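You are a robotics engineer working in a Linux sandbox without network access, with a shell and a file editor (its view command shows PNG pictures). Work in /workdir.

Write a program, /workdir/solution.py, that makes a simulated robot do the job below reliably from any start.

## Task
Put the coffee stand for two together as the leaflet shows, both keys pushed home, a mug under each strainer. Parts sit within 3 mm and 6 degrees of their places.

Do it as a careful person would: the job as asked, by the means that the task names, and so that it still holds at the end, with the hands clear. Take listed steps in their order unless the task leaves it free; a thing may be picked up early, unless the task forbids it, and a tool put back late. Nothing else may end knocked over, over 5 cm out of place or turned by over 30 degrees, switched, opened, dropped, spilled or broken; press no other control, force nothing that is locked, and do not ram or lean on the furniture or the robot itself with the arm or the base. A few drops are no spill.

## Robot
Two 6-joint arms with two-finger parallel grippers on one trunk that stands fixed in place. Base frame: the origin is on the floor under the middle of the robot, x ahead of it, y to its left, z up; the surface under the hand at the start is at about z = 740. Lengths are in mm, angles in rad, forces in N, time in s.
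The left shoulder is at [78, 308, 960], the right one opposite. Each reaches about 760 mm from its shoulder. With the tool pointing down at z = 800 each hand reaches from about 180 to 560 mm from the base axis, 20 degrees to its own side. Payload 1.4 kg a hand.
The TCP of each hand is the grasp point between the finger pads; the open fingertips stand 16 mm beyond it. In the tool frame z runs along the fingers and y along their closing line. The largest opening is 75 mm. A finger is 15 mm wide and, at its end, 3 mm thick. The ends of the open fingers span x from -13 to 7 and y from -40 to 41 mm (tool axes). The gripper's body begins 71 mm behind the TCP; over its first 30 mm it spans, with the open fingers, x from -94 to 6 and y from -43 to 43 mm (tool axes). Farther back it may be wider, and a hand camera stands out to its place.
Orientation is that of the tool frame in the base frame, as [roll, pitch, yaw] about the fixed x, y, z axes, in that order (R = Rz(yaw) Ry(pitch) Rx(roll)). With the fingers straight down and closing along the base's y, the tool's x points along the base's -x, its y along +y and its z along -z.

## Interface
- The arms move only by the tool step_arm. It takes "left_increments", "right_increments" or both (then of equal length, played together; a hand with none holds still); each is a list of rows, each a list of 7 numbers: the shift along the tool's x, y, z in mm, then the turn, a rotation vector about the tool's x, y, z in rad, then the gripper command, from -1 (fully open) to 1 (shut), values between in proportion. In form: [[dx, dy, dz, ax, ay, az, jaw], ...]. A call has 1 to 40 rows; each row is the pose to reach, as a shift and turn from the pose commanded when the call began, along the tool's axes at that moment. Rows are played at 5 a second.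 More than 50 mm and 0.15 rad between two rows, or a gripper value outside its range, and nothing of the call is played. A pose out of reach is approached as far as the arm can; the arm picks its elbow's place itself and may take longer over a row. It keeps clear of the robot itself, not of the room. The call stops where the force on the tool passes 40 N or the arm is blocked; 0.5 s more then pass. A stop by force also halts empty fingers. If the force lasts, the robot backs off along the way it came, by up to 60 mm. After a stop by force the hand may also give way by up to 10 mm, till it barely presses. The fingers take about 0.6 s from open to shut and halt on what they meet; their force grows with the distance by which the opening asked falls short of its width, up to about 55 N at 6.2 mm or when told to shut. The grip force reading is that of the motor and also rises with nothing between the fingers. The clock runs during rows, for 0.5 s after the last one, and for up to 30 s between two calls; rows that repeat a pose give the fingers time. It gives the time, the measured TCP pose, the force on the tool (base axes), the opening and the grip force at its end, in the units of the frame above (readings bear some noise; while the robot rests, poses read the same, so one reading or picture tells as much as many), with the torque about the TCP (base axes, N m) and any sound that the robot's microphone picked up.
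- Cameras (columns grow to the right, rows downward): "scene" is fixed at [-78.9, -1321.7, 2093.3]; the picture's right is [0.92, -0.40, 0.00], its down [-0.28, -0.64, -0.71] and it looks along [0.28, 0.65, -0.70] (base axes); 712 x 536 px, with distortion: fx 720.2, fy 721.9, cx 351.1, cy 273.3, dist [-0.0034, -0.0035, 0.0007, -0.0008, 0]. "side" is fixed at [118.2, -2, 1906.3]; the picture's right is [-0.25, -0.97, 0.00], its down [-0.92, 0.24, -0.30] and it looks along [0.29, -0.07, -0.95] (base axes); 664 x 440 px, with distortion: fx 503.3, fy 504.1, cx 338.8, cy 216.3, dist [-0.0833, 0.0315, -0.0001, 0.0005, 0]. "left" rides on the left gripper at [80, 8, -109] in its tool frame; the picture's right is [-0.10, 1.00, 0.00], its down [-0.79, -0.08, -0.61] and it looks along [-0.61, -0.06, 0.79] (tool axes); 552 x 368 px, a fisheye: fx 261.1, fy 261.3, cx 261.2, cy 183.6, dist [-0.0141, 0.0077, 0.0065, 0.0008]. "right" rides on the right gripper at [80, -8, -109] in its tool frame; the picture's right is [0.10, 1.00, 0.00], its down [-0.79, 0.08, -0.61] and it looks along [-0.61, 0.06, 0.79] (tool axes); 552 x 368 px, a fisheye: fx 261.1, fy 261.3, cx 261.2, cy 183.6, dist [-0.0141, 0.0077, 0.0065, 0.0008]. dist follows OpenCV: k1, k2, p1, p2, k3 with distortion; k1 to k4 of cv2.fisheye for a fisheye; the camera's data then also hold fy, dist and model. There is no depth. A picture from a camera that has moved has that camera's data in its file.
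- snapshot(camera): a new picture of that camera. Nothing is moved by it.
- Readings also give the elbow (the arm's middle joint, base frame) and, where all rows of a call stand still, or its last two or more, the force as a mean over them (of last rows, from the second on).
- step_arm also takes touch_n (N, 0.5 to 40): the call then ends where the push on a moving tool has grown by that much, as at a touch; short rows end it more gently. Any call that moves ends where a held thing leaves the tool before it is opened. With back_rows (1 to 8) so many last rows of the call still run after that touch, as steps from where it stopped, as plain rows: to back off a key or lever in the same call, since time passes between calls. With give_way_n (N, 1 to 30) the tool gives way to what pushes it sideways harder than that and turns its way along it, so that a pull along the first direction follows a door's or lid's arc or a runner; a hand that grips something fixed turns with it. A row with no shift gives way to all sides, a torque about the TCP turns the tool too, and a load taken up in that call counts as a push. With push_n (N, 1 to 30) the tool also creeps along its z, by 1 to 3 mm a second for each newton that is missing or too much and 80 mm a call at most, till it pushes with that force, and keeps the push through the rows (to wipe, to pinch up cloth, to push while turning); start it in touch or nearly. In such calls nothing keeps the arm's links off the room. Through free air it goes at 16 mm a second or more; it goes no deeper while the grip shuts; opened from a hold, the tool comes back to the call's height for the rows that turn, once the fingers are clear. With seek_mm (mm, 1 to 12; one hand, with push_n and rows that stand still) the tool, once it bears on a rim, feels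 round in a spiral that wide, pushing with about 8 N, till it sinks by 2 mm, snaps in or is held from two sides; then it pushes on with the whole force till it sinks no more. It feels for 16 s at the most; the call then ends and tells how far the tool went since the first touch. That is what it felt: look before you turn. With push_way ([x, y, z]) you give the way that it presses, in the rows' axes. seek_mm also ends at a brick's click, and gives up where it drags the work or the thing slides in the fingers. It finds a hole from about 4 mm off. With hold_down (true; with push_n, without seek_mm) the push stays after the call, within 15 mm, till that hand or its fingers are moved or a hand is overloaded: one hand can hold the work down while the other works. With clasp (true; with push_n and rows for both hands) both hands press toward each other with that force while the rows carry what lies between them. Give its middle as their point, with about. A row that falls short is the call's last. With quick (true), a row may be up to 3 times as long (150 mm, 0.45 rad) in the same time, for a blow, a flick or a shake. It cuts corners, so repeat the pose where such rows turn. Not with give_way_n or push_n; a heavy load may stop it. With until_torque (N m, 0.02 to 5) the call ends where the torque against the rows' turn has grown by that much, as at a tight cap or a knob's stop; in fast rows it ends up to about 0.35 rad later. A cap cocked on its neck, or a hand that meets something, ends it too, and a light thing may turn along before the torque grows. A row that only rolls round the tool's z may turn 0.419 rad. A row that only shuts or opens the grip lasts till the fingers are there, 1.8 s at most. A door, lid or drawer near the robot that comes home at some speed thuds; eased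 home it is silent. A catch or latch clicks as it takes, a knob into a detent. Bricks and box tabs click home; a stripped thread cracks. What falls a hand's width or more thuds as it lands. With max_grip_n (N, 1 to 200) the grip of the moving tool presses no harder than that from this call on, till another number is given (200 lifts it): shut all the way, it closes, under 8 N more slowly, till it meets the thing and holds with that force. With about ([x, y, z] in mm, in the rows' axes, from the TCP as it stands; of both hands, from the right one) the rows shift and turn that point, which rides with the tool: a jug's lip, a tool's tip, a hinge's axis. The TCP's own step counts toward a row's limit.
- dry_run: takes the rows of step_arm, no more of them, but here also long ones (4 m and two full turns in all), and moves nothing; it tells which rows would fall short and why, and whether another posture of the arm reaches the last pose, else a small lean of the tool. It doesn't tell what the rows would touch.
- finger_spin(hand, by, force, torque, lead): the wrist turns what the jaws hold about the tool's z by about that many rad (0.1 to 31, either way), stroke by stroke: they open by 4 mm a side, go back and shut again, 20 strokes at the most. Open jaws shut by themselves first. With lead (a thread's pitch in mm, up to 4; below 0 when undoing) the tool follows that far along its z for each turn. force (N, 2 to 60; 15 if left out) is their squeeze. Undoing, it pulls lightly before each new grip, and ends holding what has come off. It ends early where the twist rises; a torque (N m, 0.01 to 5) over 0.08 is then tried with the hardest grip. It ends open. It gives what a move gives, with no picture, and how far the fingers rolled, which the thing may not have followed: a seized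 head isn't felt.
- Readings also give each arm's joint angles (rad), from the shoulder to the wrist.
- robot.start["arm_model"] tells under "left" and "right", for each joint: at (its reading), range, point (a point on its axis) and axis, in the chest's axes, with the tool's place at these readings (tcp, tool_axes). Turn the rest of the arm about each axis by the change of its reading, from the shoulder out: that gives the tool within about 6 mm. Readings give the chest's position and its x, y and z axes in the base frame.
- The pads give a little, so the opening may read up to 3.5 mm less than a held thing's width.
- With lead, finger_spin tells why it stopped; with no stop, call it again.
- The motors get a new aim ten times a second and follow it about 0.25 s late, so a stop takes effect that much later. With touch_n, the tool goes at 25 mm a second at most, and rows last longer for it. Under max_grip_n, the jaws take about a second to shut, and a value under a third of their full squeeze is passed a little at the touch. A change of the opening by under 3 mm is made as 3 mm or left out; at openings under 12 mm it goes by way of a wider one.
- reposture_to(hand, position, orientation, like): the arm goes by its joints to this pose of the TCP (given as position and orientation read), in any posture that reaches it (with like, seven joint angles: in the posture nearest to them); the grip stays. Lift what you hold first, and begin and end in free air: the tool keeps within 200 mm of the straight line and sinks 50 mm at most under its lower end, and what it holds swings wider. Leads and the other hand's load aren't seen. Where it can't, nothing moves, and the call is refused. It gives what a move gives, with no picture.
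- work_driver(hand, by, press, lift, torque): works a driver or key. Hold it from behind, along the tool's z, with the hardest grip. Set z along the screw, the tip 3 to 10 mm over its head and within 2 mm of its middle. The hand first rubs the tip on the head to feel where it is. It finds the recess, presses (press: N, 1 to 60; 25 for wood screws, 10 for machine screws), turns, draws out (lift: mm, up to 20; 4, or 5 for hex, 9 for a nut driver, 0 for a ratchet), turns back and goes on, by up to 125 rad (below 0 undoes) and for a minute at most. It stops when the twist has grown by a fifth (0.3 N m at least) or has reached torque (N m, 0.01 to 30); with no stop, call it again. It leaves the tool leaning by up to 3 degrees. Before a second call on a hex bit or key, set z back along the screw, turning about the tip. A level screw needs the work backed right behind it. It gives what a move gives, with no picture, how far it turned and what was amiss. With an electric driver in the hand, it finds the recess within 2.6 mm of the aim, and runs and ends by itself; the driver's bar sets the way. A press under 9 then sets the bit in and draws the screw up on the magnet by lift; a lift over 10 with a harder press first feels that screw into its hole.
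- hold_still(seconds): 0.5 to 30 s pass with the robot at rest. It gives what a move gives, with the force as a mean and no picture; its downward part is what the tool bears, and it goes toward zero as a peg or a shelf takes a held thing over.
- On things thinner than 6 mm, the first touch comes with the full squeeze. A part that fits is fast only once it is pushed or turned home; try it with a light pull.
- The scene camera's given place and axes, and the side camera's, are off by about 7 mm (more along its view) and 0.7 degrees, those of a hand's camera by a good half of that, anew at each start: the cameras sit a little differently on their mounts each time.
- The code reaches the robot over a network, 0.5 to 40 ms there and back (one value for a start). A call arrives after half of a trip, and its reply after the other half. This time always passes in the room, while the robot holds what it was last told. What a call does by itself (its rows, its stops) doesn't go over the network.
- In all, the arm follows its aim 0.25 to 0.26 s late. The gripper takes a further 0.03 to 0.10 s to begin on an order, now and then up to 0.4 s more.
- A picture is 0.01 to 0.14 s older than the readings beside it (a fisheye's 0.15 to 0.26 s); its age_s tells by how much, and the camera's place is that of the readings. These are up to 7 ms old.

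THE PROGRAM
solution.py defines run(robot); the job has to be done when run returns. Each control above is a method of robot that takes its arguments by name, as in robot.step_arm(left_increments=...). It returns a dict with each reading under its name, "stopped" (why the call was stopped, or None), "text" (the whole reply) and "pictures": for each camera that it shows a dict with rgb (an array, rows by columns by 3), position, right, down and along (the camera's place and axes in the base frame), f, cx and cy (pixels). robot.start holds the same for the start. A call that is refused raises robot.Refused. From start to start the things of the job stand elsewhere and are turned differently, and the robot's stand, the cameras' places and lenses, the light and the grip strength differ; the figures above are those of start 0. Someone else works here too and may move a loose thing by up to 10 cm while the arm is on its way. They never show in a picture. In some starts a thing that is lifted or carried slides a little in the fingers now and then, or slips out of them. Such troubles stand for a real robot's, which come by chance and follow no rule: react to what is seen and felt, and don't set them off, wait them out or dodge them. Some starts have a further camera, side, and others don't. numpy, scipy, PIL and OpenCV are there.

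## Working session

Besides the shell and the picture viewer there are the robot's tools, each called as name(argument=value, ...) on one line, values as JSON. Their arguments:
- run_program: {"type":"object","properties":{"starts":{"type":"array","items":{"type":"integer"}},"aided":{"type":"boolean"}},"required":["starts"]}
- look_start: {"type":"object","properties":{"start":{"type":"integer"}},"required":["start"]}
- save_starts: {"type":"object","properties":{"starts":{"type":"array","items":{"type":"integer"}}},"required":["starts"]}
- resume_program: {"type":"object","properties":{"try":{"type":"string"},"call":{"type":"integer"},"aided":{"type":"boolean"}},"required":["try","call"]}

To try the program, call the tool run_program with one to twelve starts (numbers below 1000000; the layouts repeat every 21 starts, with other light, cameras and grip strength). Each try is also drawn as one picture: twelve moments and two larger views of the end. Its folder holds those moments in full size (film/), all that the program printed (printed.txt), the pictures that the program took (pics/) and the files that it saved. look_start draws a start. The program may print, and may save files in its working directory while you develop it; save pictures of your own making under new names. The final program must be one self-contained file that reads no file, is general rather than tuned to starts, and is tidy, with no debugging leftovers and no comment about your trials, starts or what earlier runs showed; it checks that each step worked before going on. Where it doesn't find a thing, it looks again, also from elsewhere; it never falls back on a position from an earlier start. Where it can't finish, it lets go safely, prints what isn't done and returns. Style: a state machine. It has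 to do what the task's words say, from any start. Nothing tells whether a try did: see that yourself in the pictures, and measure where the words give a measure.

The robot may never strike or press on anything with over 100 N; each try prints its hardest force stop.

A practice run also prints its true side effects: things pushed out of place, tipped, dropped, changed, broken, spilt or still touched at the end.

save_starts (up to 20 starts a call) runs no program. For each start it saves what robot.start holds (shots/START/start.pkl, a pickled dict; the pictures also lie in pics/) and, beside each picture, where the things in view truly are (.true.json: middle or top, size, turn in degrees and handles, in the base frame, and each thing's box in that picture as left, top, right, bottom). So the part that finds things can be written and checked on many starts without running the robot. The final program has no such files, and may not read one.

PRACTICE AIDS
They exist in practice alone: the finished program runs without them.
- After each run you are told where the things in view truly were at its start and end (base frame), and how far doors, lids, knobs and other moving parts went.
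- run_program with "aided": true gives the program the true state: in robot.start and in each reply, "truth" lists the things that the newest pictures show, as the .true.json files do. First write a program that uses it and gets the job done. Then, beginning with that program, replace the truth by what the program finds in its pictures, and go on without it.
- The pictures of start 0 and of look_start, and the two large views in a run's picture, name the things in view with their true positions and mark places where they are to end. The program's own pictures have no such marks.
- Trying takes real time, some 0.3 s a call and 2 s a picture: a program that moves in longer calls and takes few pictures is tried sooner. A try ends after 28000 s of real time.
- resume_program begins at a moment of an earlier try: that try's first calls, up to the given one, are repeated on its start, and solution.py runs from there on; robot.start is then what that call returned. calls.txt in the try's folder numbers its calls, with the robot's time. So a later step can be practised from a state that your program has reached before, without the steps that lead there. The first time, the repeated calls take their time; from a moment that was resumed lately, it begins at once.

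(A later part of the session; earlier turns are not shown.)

View /workdir/tmp/a.png

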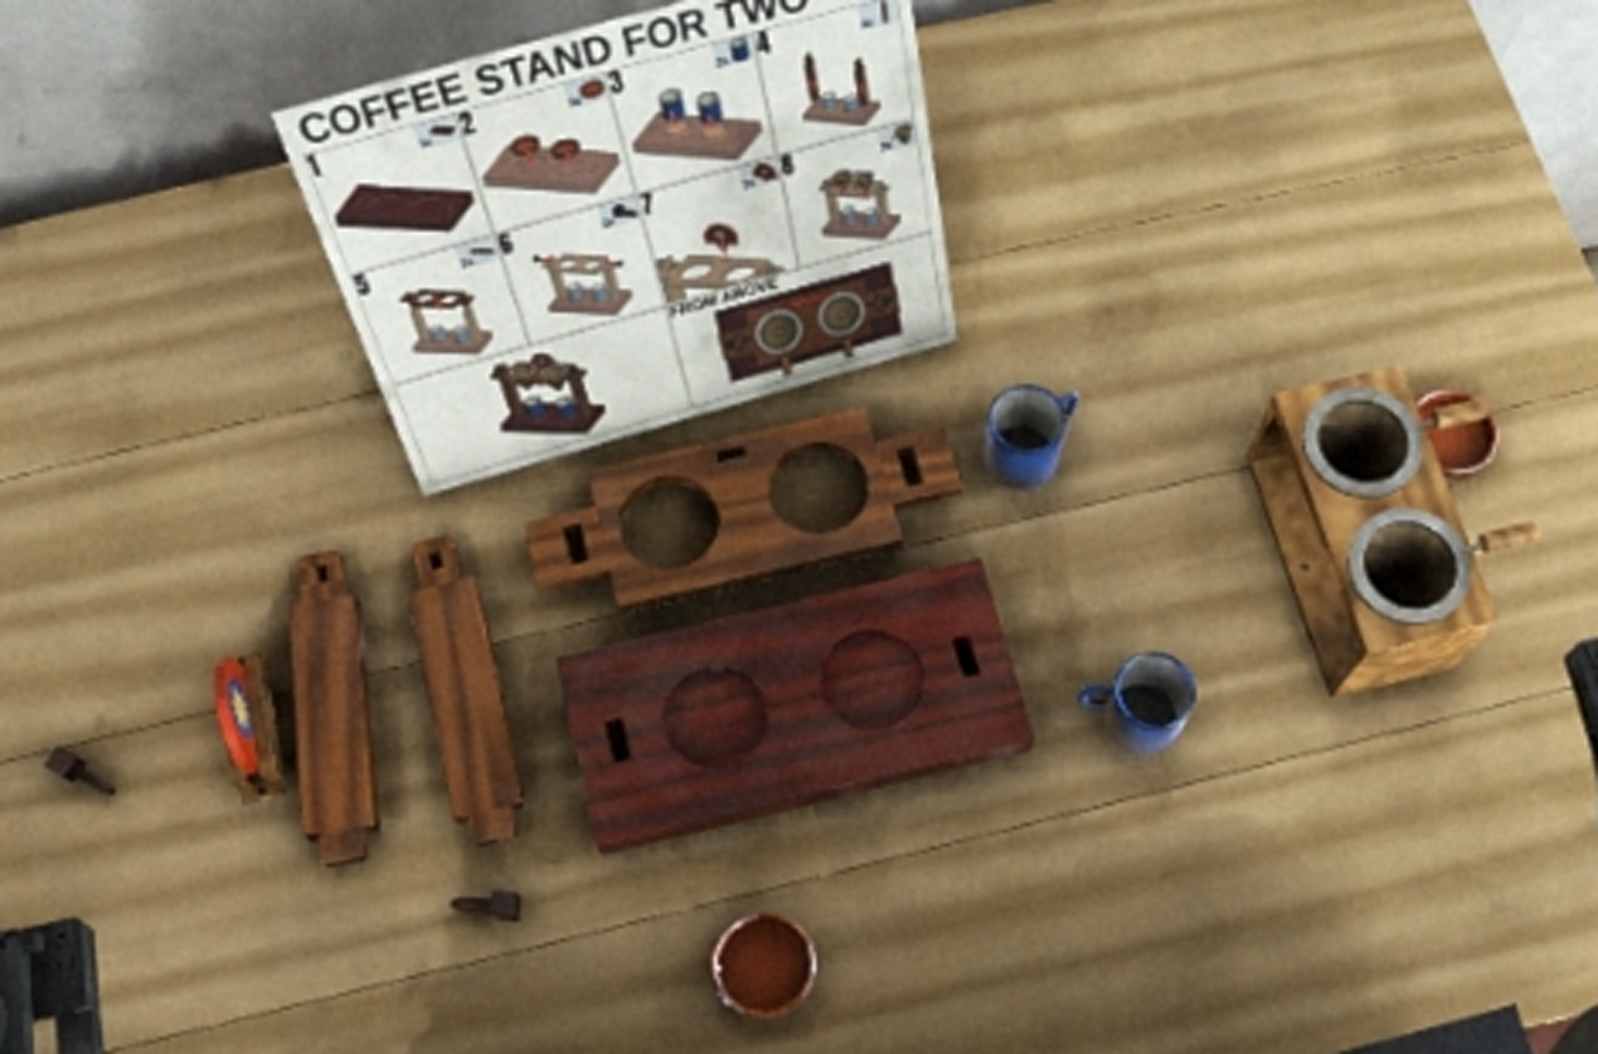

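View /workdir/tmp/b.png

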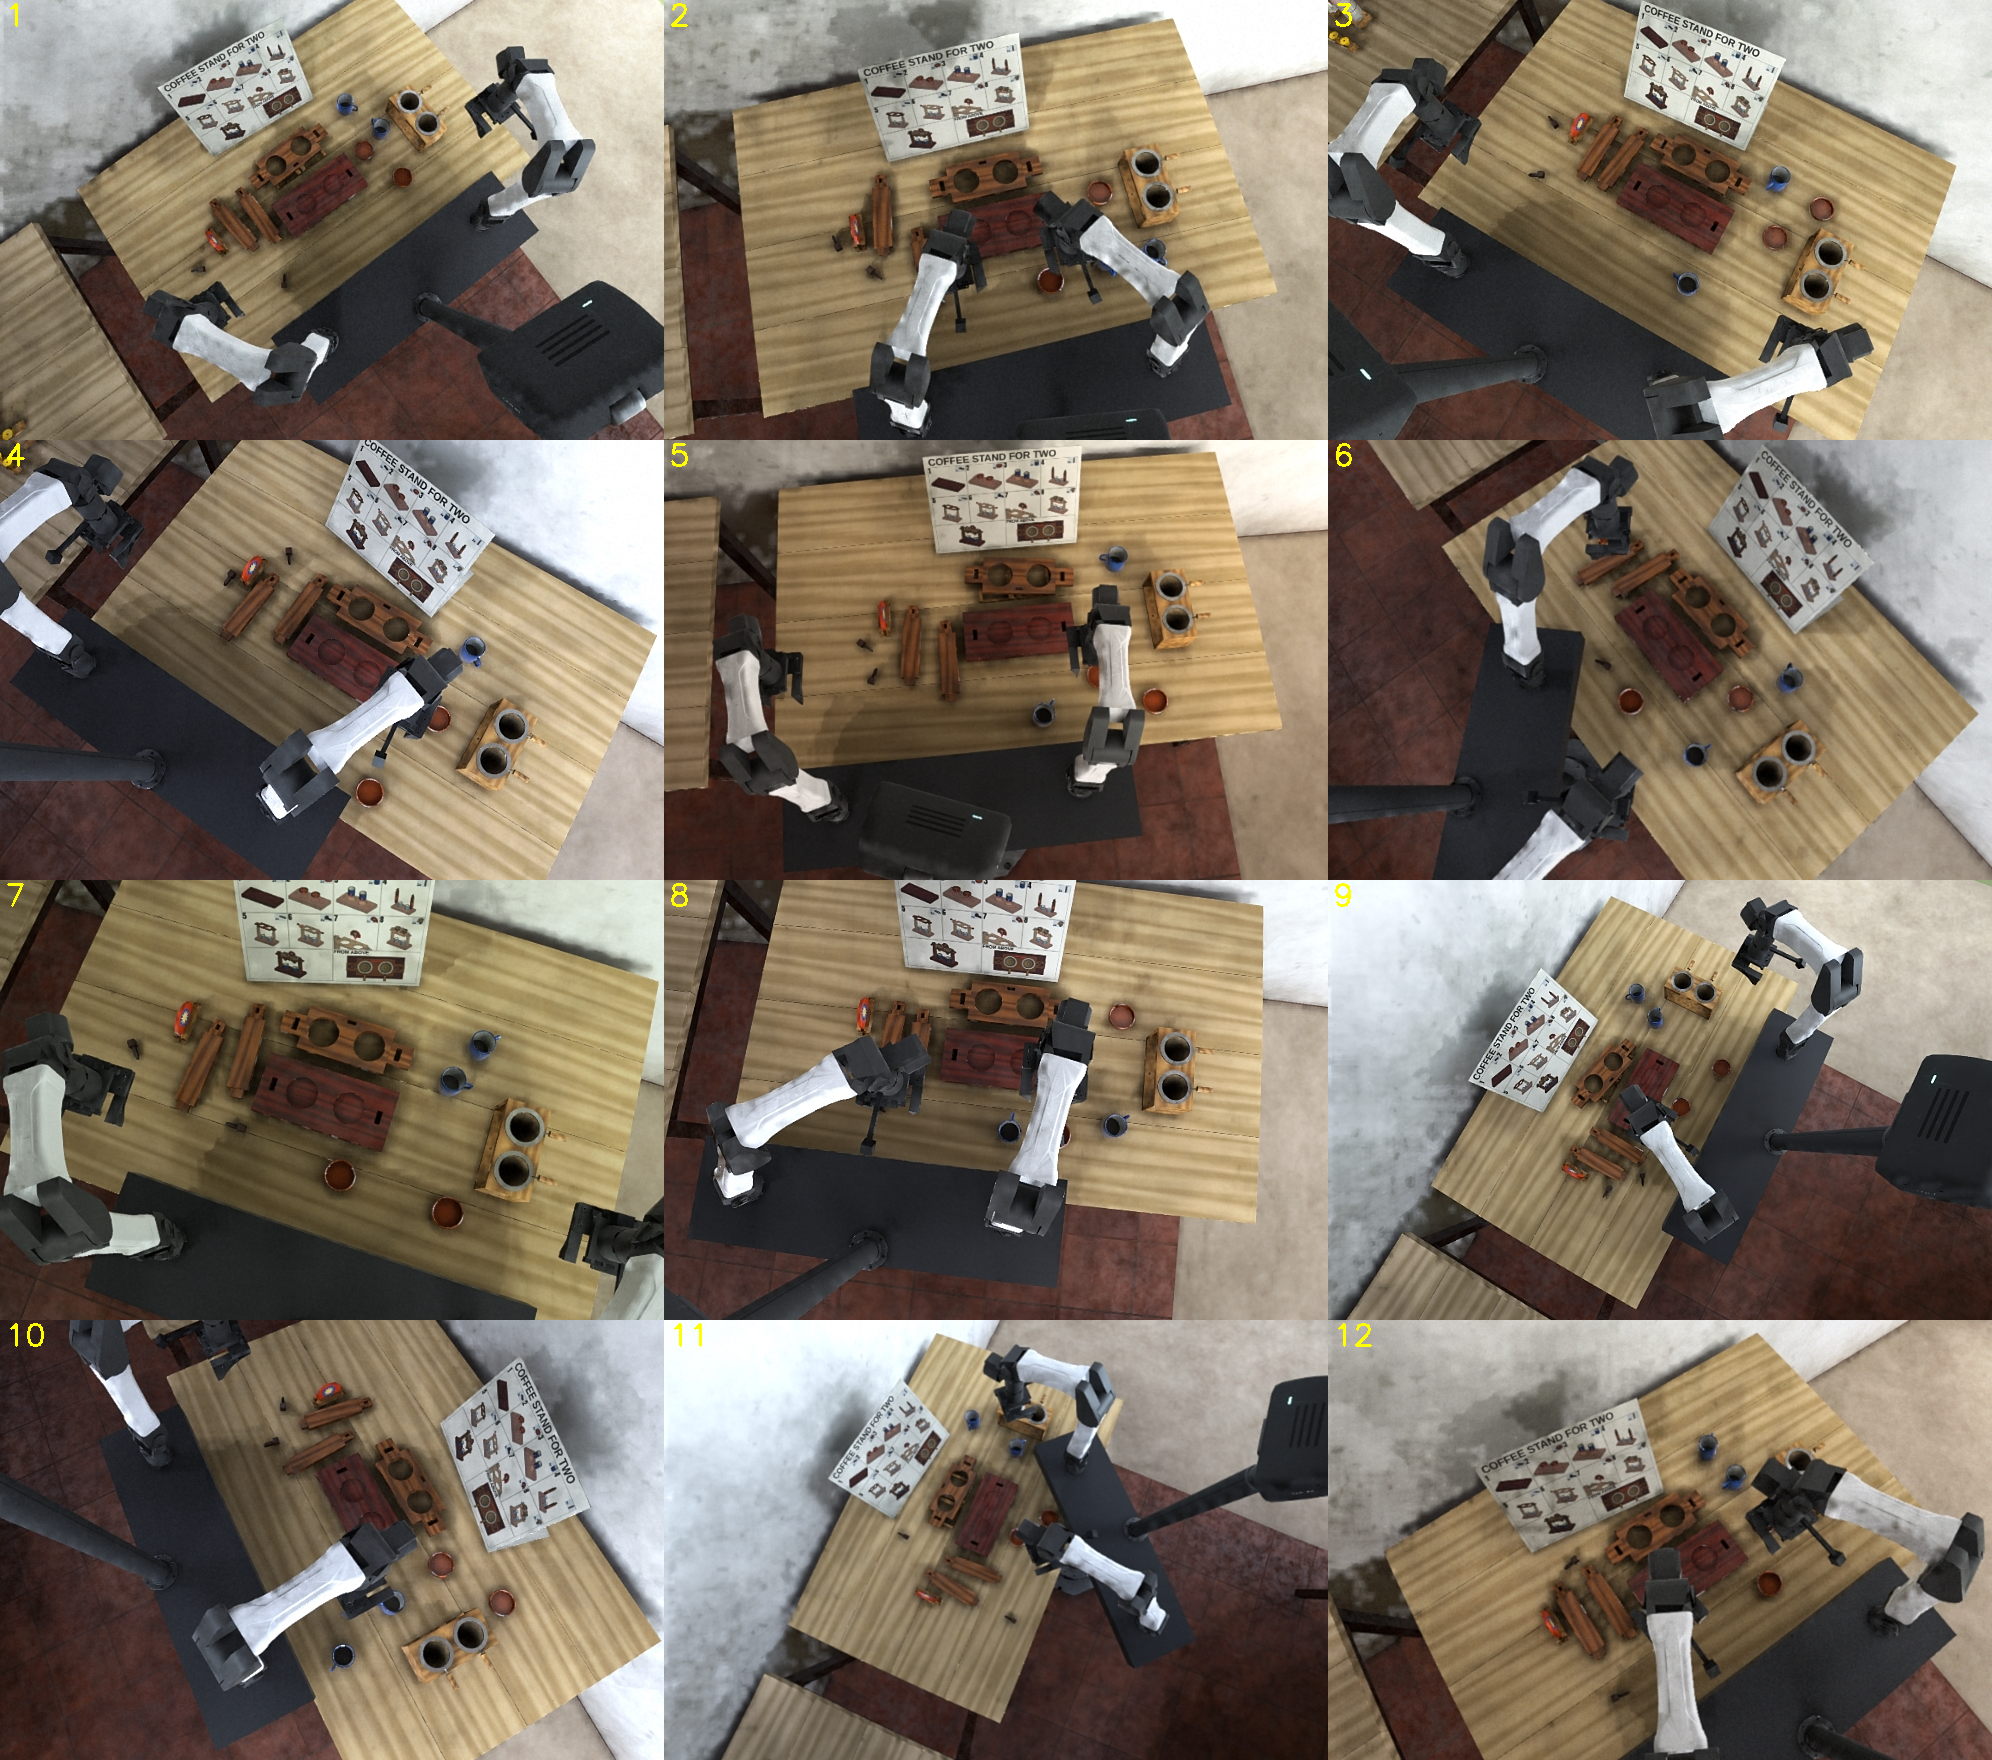

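View /workdir/tmp/c.png

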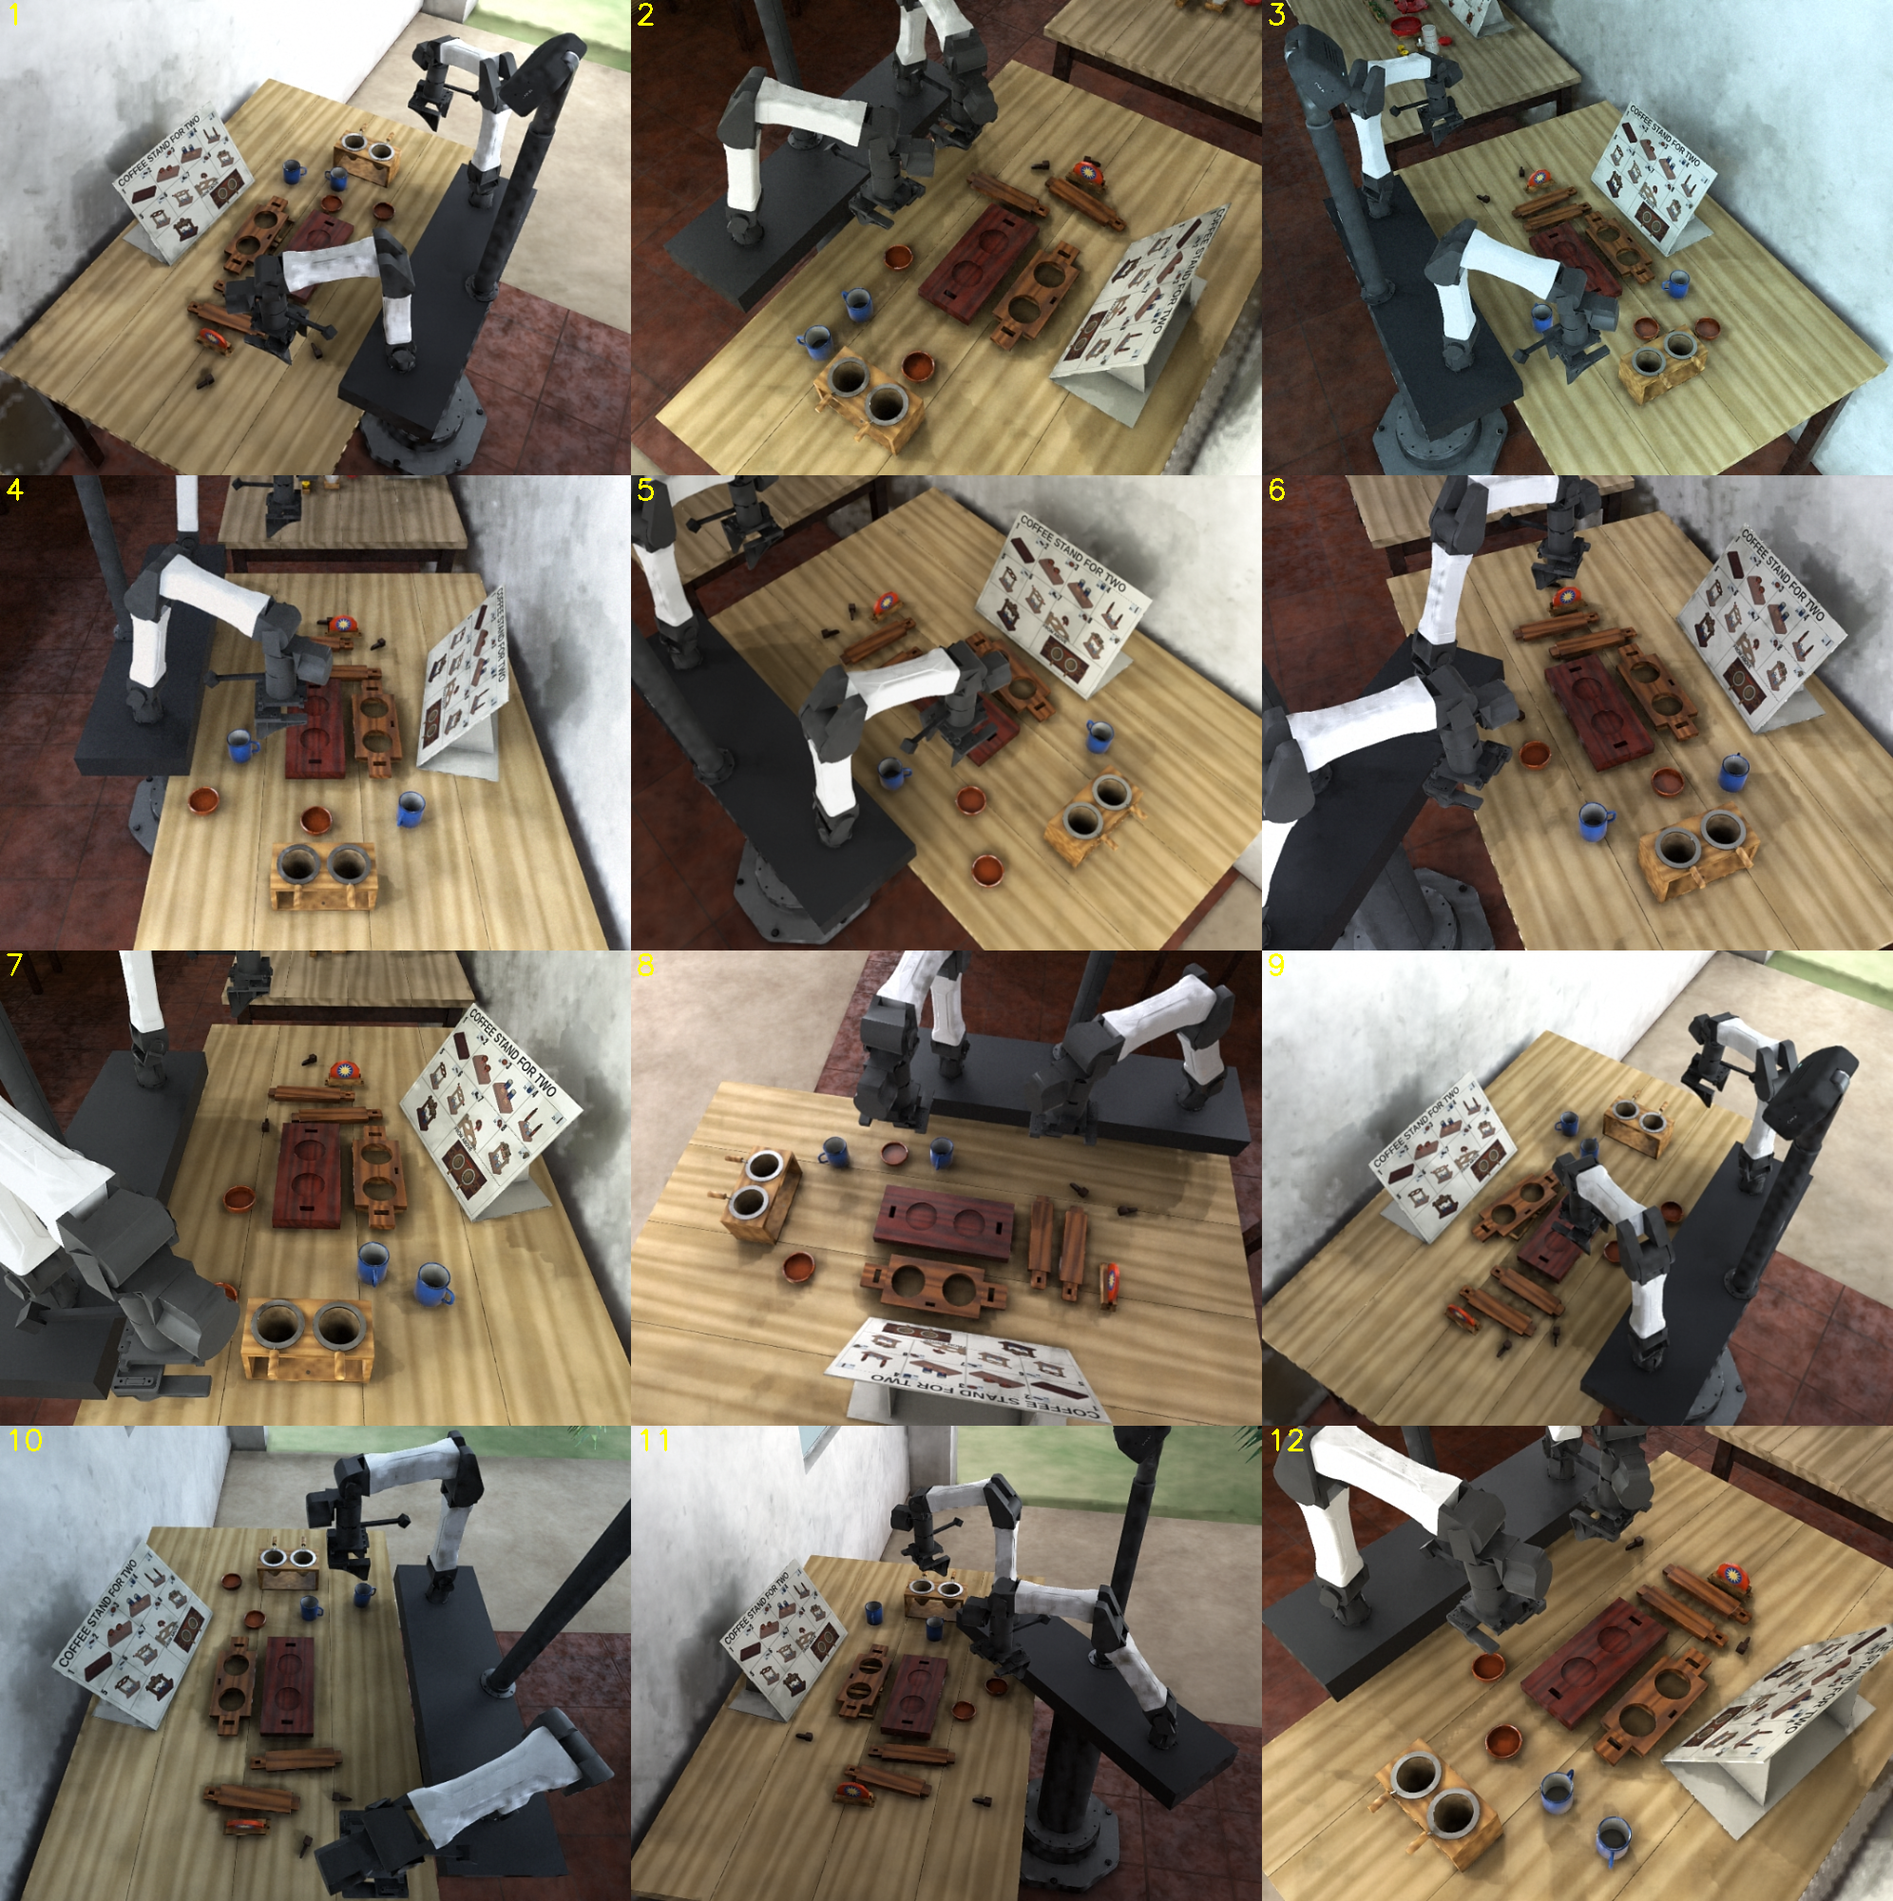

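```bash
cd /workdir; cat > tmp/tab.py <<'E'
import json,glob,pickle,numpy as np,sys
for i in range(20):
    th={}
    for f in glob.glob(f'shots/{i}/pics/*.true.json'):
        for t in json.load(open(f))['things']:
            th[(t['name'],tuple(t['centre']))]=t
    s=pickle.load(open(f'shots/{i}/start.pkl','rb'))
    print(i,'chest',s['chest position'],s['chest axes'][0],list(s['pictures']),s['left_position'],s['right_position'])
    print('   ',' | '.join(f"{k[0].split()[-1]} {int(k[1][0])},{int(k[1][1])},{int(k[1][2])} y{int(t['yaw'])}" for k,t in sorted(th.items())))
E
python3 tmp/tab.py
```

```text
0 chest [-0.1, -0.1, 959.9] [1.0, -0.0004, 0.0] ['scene', 'right', 'left', 'side'] [287.4, 422.1, 966.3] [227.8, -496.8, 1011.5]
    mug 433,-279,771 y69 | mug 653,-272,771 y-68 | dish 322,13,748 y-67 | dish 584,-582,748 y156 | crest 580,330,776 y0 | post 569,175,749 y-179 | post 580,269,749 y175 | cone 462,-499,812 y0 | cone 558,-499,812 y0 | board 650,-50,759 y-90 | key 410,190,750 y72 | key 573,452,750 y-133
1 chest [0.1, -0.0, 959.9] [1.0, 0.0, 0.0] ['scene', 'right', 'left', 'side'] [260.2, 467.2, 995.5] [263.6, -459.9, 967.0]
    mug 516,-258,771 y4 | mug 644,-220,771 y-149 | dish 325,-220,748 y137 | dish 484,-170,748 y-81 | crest 530,430,776 y0 | post 519,263,749 y-179 | post 542,349,749 y-172 | cone 412,-399,812 y0 | cone 508,-399,812 y0 | board 623,55,759 y93 | key 283,318,750 y-36 | key 488,538,750 y64
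2 chest [-0.0, 0.0, 960.1] [1.0, -0.0004, 0.0] ['scene', 'right', 'left', 'side'] [309.2, 126.3, 967.6] [303.7, -134.3, 968.0]
    mug 324,-392,771 y-151 | mug 333,-265,771 y-178 | dish 325,-103,748 y62 | dish 534,-300,748 y-22 | crest 580,380,776 y0 | base 495,0,756 y-90 | post 436,216,749 y-178 | post 613,305,749 y173 | cone 462,-449,812 y0 | cone 558,-449,812 y0 | board 650,0,759 y-90 | key 454,353,750 y-141 | key 562,443,750 y16
3 chest [-0.1, 0.2, 959.9] [1.0, -0.0004, 0.0] ['scene', 'right', 'left', 'side'] [283.7, 428.3, 964.2] [233.3, -491.4, 965.6]
    mug 318,-225,771 y85 | mug 701,-319,771 y160 | dish 555,-390,748 y-44 | dish 701,-475,748 y-107 | crest 580,280,776 y0 | post 554,192,749 y-178 | post 557,112,749 y177 | cone 462,-549,812 y0 | cone 558,-549,812 y0 | board 650,-100,759 y-90 | key 385,314,750 y119 | key 559,373,750 y67
4 chest [0.0, 0.0, 960.1] [1.0, 0.0, 0.0] ['scene', 'right', 'left', 'side'] [313.1, 355.3, 965.1] [331.4, -420.8, 967.0]
    mug 276,-329,771 y-8 | mug 646,-517,771 y-130 | dish 194,-470,748 y10 | dish 447,-522,748 y-96 | crest 530,130,776 y0 | base 445,-250,756 y-90 | post 441,74,749 y177 | post 512,-49,749 y-180 | cone 412,-699,812 y0 | cone 508,-699,812 y0 | board 597,-250,759 y-90 | key 477,179,750 y179 | key 628,72,750 y-145
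5 chest [0.1, 0.0, 960.1] [1.0, -0.0004, 0.0] ['scene', 'right', 'left', 'side'] [305.4, 384.2, 984.9] [309.8, -351.1, 967.5]
    mug 260,-245,771 y-40 | mug 686,-494,771 y77 | dish 261,-550,748 y18 | dish 348,-407,748 y-64 | crest 580,180,776 y0 | base 495,-200,756 y-90 | post 436,6,749 y-180 | post 491,107,749 y174 | cone 462,-649,812 y0 | cone 558,-649,812 y0 | board 665,-218,759 y83 | key 412,218,750 y-22 | key 501,237,750 y-130
6 chest [-0.0, -0.1, 960.1] [1.0, 0.0002, 0.0] ['scene', 'right', 'left', 'side'] [186.2, 629.4, 968.2] [270.1, 29.7, 967.2]
    mug 495,169,771 y39 | mug 722,394,771 y91 | dish 303,286,748 y50 | dish 596,325,748 y-85 | crest 177,785,776 y45 | base 385,456,756 y-45 | post 184,697,749 y-140 | post 295,674,749 y-138 | cone 680,115,812 y45 | cone 747,183,812 y45 | board 495,566,759 y-45 | key 102,855,750 y10 | key 210,383,750 y158
7 chest [-0.1, 0.1, 960.1] [1.0, 0.0, 0.0] ['scene', 'right', 'left', 'side'] [248.6, 479.4, 966.9] [273.9, -447.1, 965.2]
    mug 574,-170,771 y-88 | mug 686,-210,771 y-47 | dish 292,-233,748 y159 | dish 297,18,748 y-111 | crest 530,480,776 y0 | post 440,406,749 y177 | post 509,314,749 y-174 | cone 412,-349,812 y0 | cone 508,-349,812 y0 | board 600,100,759 y-90 | key 330,279,750 y91 | key 426,576,750 y-141
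8 chest [-0.1, -0.0, 960.0] [1.0, -0.0004, 0.0] ['scene', 'right', 'left', 'side'] [270.0, -44.9, 968.6] [322.2, -362.2, 1000.8]
    mug 275,-290,771 y-5 | mug 314,-556,771 y-49 | dish 271,-410,748 y-4 | dish 605,-554,748 y92 | crest 530,130,776 y0 | base 445,-250,756 y-90 | post 447,-25,749 y-180 | post 463,50,749 y177 | cone 412,-699,812 y0 | cone 508,-699,812 y0 | board 600,-250,759 y-90 | key 293,59,750 y-128 | key 332,180,750 y109
9 chest [-0.1, 0.0, 960.0] [1.0, -0.0004, 0.0] ['scene', 'right', 'left', 'side'] [299.5, 147.6, 967.9] [267.9, -456.4, 966.1]
    mug 544,-229,771 y-83 | mug 662,-270,771 y51 | dish 228,-172,748 y-104 | dish 296,34,748 y-34 | crest 530,430,776 y0 | base 445,50,756 y-90 | post 437,268,749 y179 | post 469,360,749 y-179 | cone 412,-399,812 y0 | cone 508,-399,812 y0 | board 616,58,759 y78 | key 296,336,750 y120 | key 390,437,750 y83
10 chest [0.1, -0.0, 960.1] [1.0, -0.0004, 0.0] ['scene', 'right', 'left', 'side'] [293.4, 415.0, 965.7] [300.2, -257.4, 1008.8]
    mug 256,-382,771 y-157 | mug 430,-314,771 y156 | dish 613,-288,748 y-31 | dish 706,-454,748 y-64 | crest 580,330,776 y0 | base 495,-50,756 y-90 | post 468,169,749 y-175 | post 574,264,749 y174 | cone 462,-499,812 y0 | cone 558,-499,812 y0 | board 650,-50,759 y-90 | key 355,262,750 y172 | key 444,372,750 y65
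11 chest [0.1, 0.0, 959.9] [1.0, 0.0, 0.0] ['scene', 'right', 'left', 'side'] [268.0, -50.9, 968.9] [159.2, -544.2, 967.1]
    mug 202,-487,771 y-161 | mug 336,-661,771 y52 | dish 202,-174,748 y-32 | dish 343,-150,748 y43 | crest 750,-71,776 y-45 | base 421,-279,756 y-135 | post 553,-103,749 y138 | post 652,-69,749 y127 | cone 80,-573,812 y-45 | cone 148,-641,812 y-45 | board 512,-420,759 y-139 | key 492,124,750 y-50 | key 760,-332,750 y-50
12 chest [0.2, -0.1, 959.9] [1.0, -0.0004, 0.0] ['scene', 'right', 'left', 'side'] [311.4, 118.2, 967.8] [345.1, -190.2, 967.0]
    mug 588,-260,771 y97 | mug 720,-273,771 y-55 | dish 289,-165,748 y-32 | dish 437,-261,748 y-174 | crest 530,380,776 y0 | base 445,0,756 y-90 | post 500,224,749 y-179 | post 504,316,749 y180 | cone 412,-449,812 y0 | cone 508,-449,812 y0 | board 600,0,759 y-90 | key 279,328,750 y-104 | key 649,254,750 y96
13 chest [0.0, 0.0, 960.0] [1.0, -0.0004, 0.0] ['scene', 'right', 'left', 'side'] [268.0, 48.7, 1002.7] [331.2, -213.6, 967.4]
    mug 313,-264,771 y-97 | mug 424,-327,771 y-159 | dish 283,-405,748 y64 | dish 676,-344,748 y145 | crest 530,280,776 y0 | base 445,-100,756 y-90 | post 514,203,749 y169 | post 520,103,749 y177 | cone 412,-549,812 y0 | cone 508,-549,812 y0 | board 642,-103,759 y-90 | key 349,289,750 y-76 | key 513,350,750 y-6
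14 chest [0.1, -0.0, 960.1] [1.0, -0.0004, 0.0] ['scene', 'right', 'left', 'side'] [276.9, 439.9, 965.3] [333.8, -211.6, 967.1]
    mug 358,-283,771 y87 | mug 652,-342,771 y-44 | dish 244,-129,748 y-85 | dish 556,-230,748 y-173 | crest 530,380,776 y0 | base 445,0,756 y-90 | post 469,288,749 y178 | post 525,208,749 y179 | cone 412,-449,812 y0 | cone 508,-449,812 y0 | board 600,0,759 y-90 | key 256,301,750 y24 | key 659,315,750 y-179
15 chest [0.0, 0.0, 959.9] [1.0, -0.0004, 0.0] ['scene', 'right', 'left', 'side'] [313.7, 112.3, 967.7] [341.4, -199.8, 967.3]
    mug 332,-219,771 y-46 | mug 451,-246,771 y92 | dish 282,-399,748 y3 | dish 566,-274,748 y174 | crest 580,380,776 y0 | base 495,0,756 y-90 | post 580,207,749 y-177 | post 589,299,749 y-175 | cone 462,-449,812 y0 | cone 558,-449,812 y0 | board 650,0,759 y-90 | key 211,175,750 y-159 | key 325,353,750 y71
16 chest [-0.0, 0.0, 960.1] [1.0, -0.0004, 0.0] ['scene', 'right', 'left', 'side'] [295.5, 403.1, 965.3] [304.3, -250.4, 967.6]
    mug 294,-248,771 y-163 | mug 416,-327,771 y169 | dish 300,-378,748 y-12 | dish 517,-321,748 y-90 | crest 530,280,776 y0 | base 445,-100,756 y-90 | post 501,123,749 y179 | post 520,207,749 y180 | cone 412,-549,812 y0 | cone 508,-549,812 y0 | board 614,-320,754 y88 | key 253,-23,750 y32 | key 665,144,750 y-11
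17 chest [0.3, 0.0, 960.0] [1.0, 0.0, 0.0] ['scene', 'right', 'left', 'side'] [267.3, -52.2, 968.8] [157.8, -539.7, 990.2]
    mug 236,-263,771 y146 | mug 358,-534,771 y165 | dish 428,-815,748 y35 | dish 532,-552,748 y26 | crest 530,130,776 y0 | base 445,-250,756 y-90 | post 470,51,749 y175 | post 498,-34,749 y178 | cone 412,-699,812 y0 | cone 508,-699,812 y0 | board 591,-246,759 y-90 | key 328,-104,750 y-171 | key 649,114,750 y10
18 chest [-0.1, -0.0, 960.2] [1.0, -0.0004, 0.0] ['scene', 'right', 'left', 'side'] [314.5, 108.2, 967.9] [256.8, -471.2, 967.4]
    mug 371,-305,771 y-9 | mug 650,-287,771 y-55 | dish 313,-103,748 y84 | dish 522,-229,748 y24 | crest 580,380,776 y0 | base 495,0,756 y-90 | post 550,204,749 y180 | post 550,308,749 y-173 | cone 462,-449,812 y0 | cone 558,-449,812 y0 | board 653,3,759 y-90 | key 327,148,750 y-128 | key 358,451,750 y-158
19 chest [0.0, 0.0, 959.8] [1.0, -0.0004, 0.0] ['scene', 'right', 'left', 'side'] [310.3, 124.5, 967.6] [256.6, -468.8, 965.3]
    mug 358,-231,771 y-131 | mug 484,-223,771 y17 | dish 653,-430,748 y-137 | dish 678,-230,748 y119 | crest 530,380,776 y0 | base 445,0,756 y-90 | post 508,206,749 y-178 | post 555,323,749 y-178 | cone 412,-449,812 y0 | cone 508,-449,812 y0 | board 600,0,759 y-90 | key 317,249,750 y17 | key 355,392,750 y163
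```

look_start(start=2)

```text
clock: 0.0
left_position: [309.2, 126.3, 967.6]
left_orientation: [3.141, 0.002, 3.138]
left_contact_force: [0.1, 0.4, -0.6]
left_moment: [-0.01, -0.01, 0.0]
left_finger_gap: 75.0
left_gripper_force: 0.0
left_joint angles: [0.536, 0.26, 0.0, 1.578, 1.302, 1.573, 0.532]
left_elbow: [136.0, 255.0, 1215.1]
right_position: [303.7, -134.3, 968.0]
right_orientation: [3.128, -0.004, -3.142]
right_contact_force: [-0.7, 0.5, -0.3]
right_moment: [0.03, 0.01, 0.02]
right_finger_gap: 75.0
right_gripper_force: 0.1
right_joint angles: [0.517, 0.227, 0.0, 1.621, 1.292, 1.557, 0.515]
right_elbow: [129.1, -261.0, 1217.0]
chest position: [-0.0, 0.0, 960.1]
chest axes: [[1.0, -0.0004, 0.0], [0.0004, 1.0, 0.0], [0.0, 0.0, 1.0]]
pictures: runs/002_start2/pics/000_scene.png, runs/002_start2/pics/000_right.png, runs/002_start2/pics/000_left.png, runs/002_start2/pics/000_side.png
```

```bash
cd /workdir; python3 - <<'E'
import json
for t in json.load(open('shots/2/pics/000_scene.true.json'))['things']: print(t)
import pickle
for i in range(20):
    s=pickle.load(open(f'shots/{i}/start.pkl','rb'))
    print(i,[(c,round(p['f']),p['rgb'].shape[:2],p['position'].round().tolist()) for c,p in s['pictures'].items() if c in('scene','side')], s['pictures']['left']['f'], s['pictures']['left']['cx'], s['pictures']['left']['cy'],s['pictures']['right']['f'])
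E
```

```text
{'name': 'stand post', 'centre': [436.0, 216.0, 749.0], 'size': [18.0, 50.0, 234.0], 'yaw': -178.0, 'tilt': 90, 'foot_top_z': [740.0, 758.0], 'box': [378, 194, 473, 247]}
{'name': 'wooden key', 'centre': [454.0, 353.0, 750.0], 'size': [48.0, 18.0, 20.0], 'yaw': -141.0, 'tilt': 0, 'foot_top_z': [740.0, 760.0], 'box': [451, 181, 472, 191]}
{'name': 'drip dish', 'centre': [325.0, -103.0, 748.0], 'size': [70.0, 70.0, 16.0], 'yaw': 62.0, 'tilt': 0, 'foot_top_z': [740.0, 756.0], 'box': [285, 276, 318, 307]}
{'name': 'blue enamel mug', 'centre': [333.0, -265.0, 771.0], 'size': [78.0, 56.0, 62.0], 'yaw': -178.0, 'tilt': 0, 'foot_top_z': [740.0, 802.0], 'box': [238, 324, 274, 364]}
{'name': 'strainer cone', 'centre': [462.0, -449.0, 812.0], 'size': [84.0, 128.0, 90.0], 'yaw': 0.0, 'tilt': 0, 'foot_top_z': [767.0, 857.0], 'box': [208, 402, 270, 466]}
{'name': 'stand post', 'centre': [613.0, 305.0, 749.0], 'size': [18.0, 50.0, 234.0], 'yaw': 173.0, 'tilt': 90, 'foot_top_z': [740.0, 758.0], 'box': [467, 199, 560, 262]}
{'name': 'wooden key', 'centre': [562.0, 443.0, 750.0], 'size': [48.0, 18.0, 20.0], 'yaw': 16.0, 'tilt': 0, 'foot_top_z': [740.0, 760.0], 'box': [510, 176, 530, 189]}
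{'name': 'drip dish', 'centre': [534.0, -300.0, 748.0], 'size': [70.0, 70.0, 16.0], 'yaw': -22.0, 'tilt': 0, 'foot_top_z': [740.0, 756.0], 'box': [305, 396, 343, 433]}
{'name': 'blue enamel mug', 'centre': [324.0, -392.0, 771.0], 'size': [78.0, 56.0, 62.0], 'yaw': -151.0, 'tilt': 0, 'foot_top_z': [740.0, 802.0], 'box': [186, 367, 230, 407]}
{'name': 'strainer cone', 'centre': [558.0, -449.0, 812.0], 'size': [84.0, 128.0, 90.0], 'yaw': 0.0, 'tilt': 0, 'foot_top_z': [767.0, 857.0], 'box': [251, 432, 313, 498]}
{'name': 'top board', 'centre': [650.0, 0.0, 759.0], 'size': [316.0, 110.0, 14.0], 'yaw': -90.0, 'tilt': 0, 'foot_top_z': [752.0, 766.0], 'box': [405, 271, 507, 396]}
{'name': 'painted crest', 'centre': [580.0, 380.0, 776.0], 'size': [80.0, 8.0, 64.0], 'yaw': 0.0, 'tilt': 0, 'foot_top_z': [744.0, 808.0], 'box': [499, 182, 534, 209]}
{'name': 'stand base', 'centre': [495.0, 0.0, 756.0], 'size': [310.0, 140.0, 33.0], 'yaw': -90.0, 'tilt': 0, 'foot_top_z': [740.0, 773.0], 'box': [324, 228, 461, 368]}
0 [('scene', 720, (536, 712), [-79.0, -1322.0, 2093.0]), ('side', 503, (440, 664), [118.0, -2.0, 1906.0])] 261.1 261.2 183.6 261.1
1 [('scene', 720, (536, 712), [-89.0, 1086.0, 2238.0]), ('side', 336, (440, 664), [221.0, 133.0, 1899.0])] 261.1 261.2 183.6 261.1
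2 [('scene', 687, (536, 712), [906.0, -700.0, 1971.0]), ('side', 550, (440, 664), [102.0, 81.0, 2212.0])] 261.1 261.2 183.6 261.1
3 [('scene', 720, (536, 712), [-132.0, -1180.0, 2170.0]), ('side', 406, (440, 664), [164.0, -259.0, 1869.0])] 261.1 261.2 183.6 261.1
4 [('scene', 654, (536, 712), [437.0, -1218.0, 1846.0]), ('side', 437, (440, 664), [186.0, -389.0, 1894.0])] 261.1 261.2 183.6 261.1
5 [('scene', 679, (536, 712), [-88.0, -791.0, 2039.0]), ('side', 550, (440, 664), [14.0, -103.0, 2234.0])] 261.1 261.2 183.6 261.1
6 [('scene', 720, (536, 712), [701.0, -471.0, 1880.0]), ('side', 422, (440, 664), [422.0, 85.0, 1867.0])] 261.1 261.2 183.6 261.1
7 [('scene', 560, (536, 712), [483.0, -701.0, 1545.0]), ('side', 508, (440, 664), [241.0, -3.0, 1899.0])] 261.1 261.2 183.6 261.1
8 [('scene', 515, (536, 712), [902.0, -189.0, 1716.0]), ('side', 444, (440, 664), [191.0, -279.0, 1883.0])] 261.1 261.2 183.6 261.1
9 [('scene', 720, (536, 712), [-95.0, 884.0, 2308.0]), ('side', 300, (440, 664), [280.0, 172.0, 1874.0])] 261.1 261.2 183.6 261.1
10 [('scene', 431, (536, 712), [452.0, 497.0, 1696.0]), ('side', 404, (440, 664), [254.0, -366.0, 1825.0])] 261.1 261.2 183.6 261.1
11 [('scene', 720, (536, 712), [1126.0, 854.0, 2074.0]), ('side', 305, (440, 664), [468.0, -1.0, 1928.0])] 261.1 261.2 183.6 261.1
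12 [('scene', 602, (536, 712), [836.0, -494.0, 1671.0]), ('side', 391, (440, 664), [290.0, 176.0, 1805.0])] 261.1 261.2 183.6 261.1
13 [('scene', 466, (536, 712), [545.0, 676.0, 1462.0]), ('side', 550, (440, 664), [54.0, 136.0, 2174.0])] 261.1 261.2 183.6 261.1
14 [('scene', 696, (536, 712), [911.0, 871.0, 1681.0]), ('side', 365, (440, 664), [215.0, -282.0, 1827.0])] 261.1 261.2 183.6 261.1
15 [('scene', 531, (536, 712), [803.0, -571.0, 1667.0]), ('side', 334, (440, 664), [273.0, 105.0, 1913.0])] 261.1 261.2 183.6 261.1
16 [('scene', 524, (536, 712), [381.0, 542.0, 1659.0]), ('side', 408, (440, 664), [214.0, -328.0, 1848.0])] 261.1 261.2 183.6 261.1
17 [('scene', 716, (536, 712), [117.0, 585.0, 1848.0]), ('side', 506, (440, 664), [273.0, -277.0, 1924.0])] 261.1 261.2 183.6 261.1
18 [('scene', 530, (536, 712), [150.0, 844.0, 1470.0]), ('side', 404, (440, 664), [134.0, 82.0, 1928.0])] 261.1 261.2 183.6 261.1
19 [('scene', 720, (536, 712), [-459.0, 835.0, 2139.0]), ('side', 312, (440, 664), [248.0, 181.0, 1878.0])] 261.1 261.2 183.6 261.1
```

View /workdir/runs/002_start2/pics/000_scene.png

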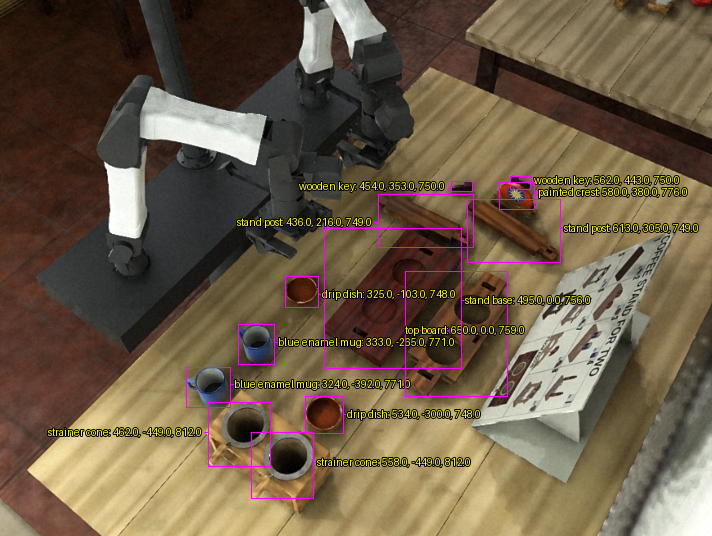

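```bash
cd /workdir; python3 - <<'E'
import cv2
im=cv2.imread('shots/7/pics/000_scene.png')
cv2.imwrite('tmp/a.png',cv2.resize(im[50:320,440:670],None,fx=4.5,fy=4.5,interpolation=cv2.INTER_CUBIC))
E
```

```text
(no output)
```

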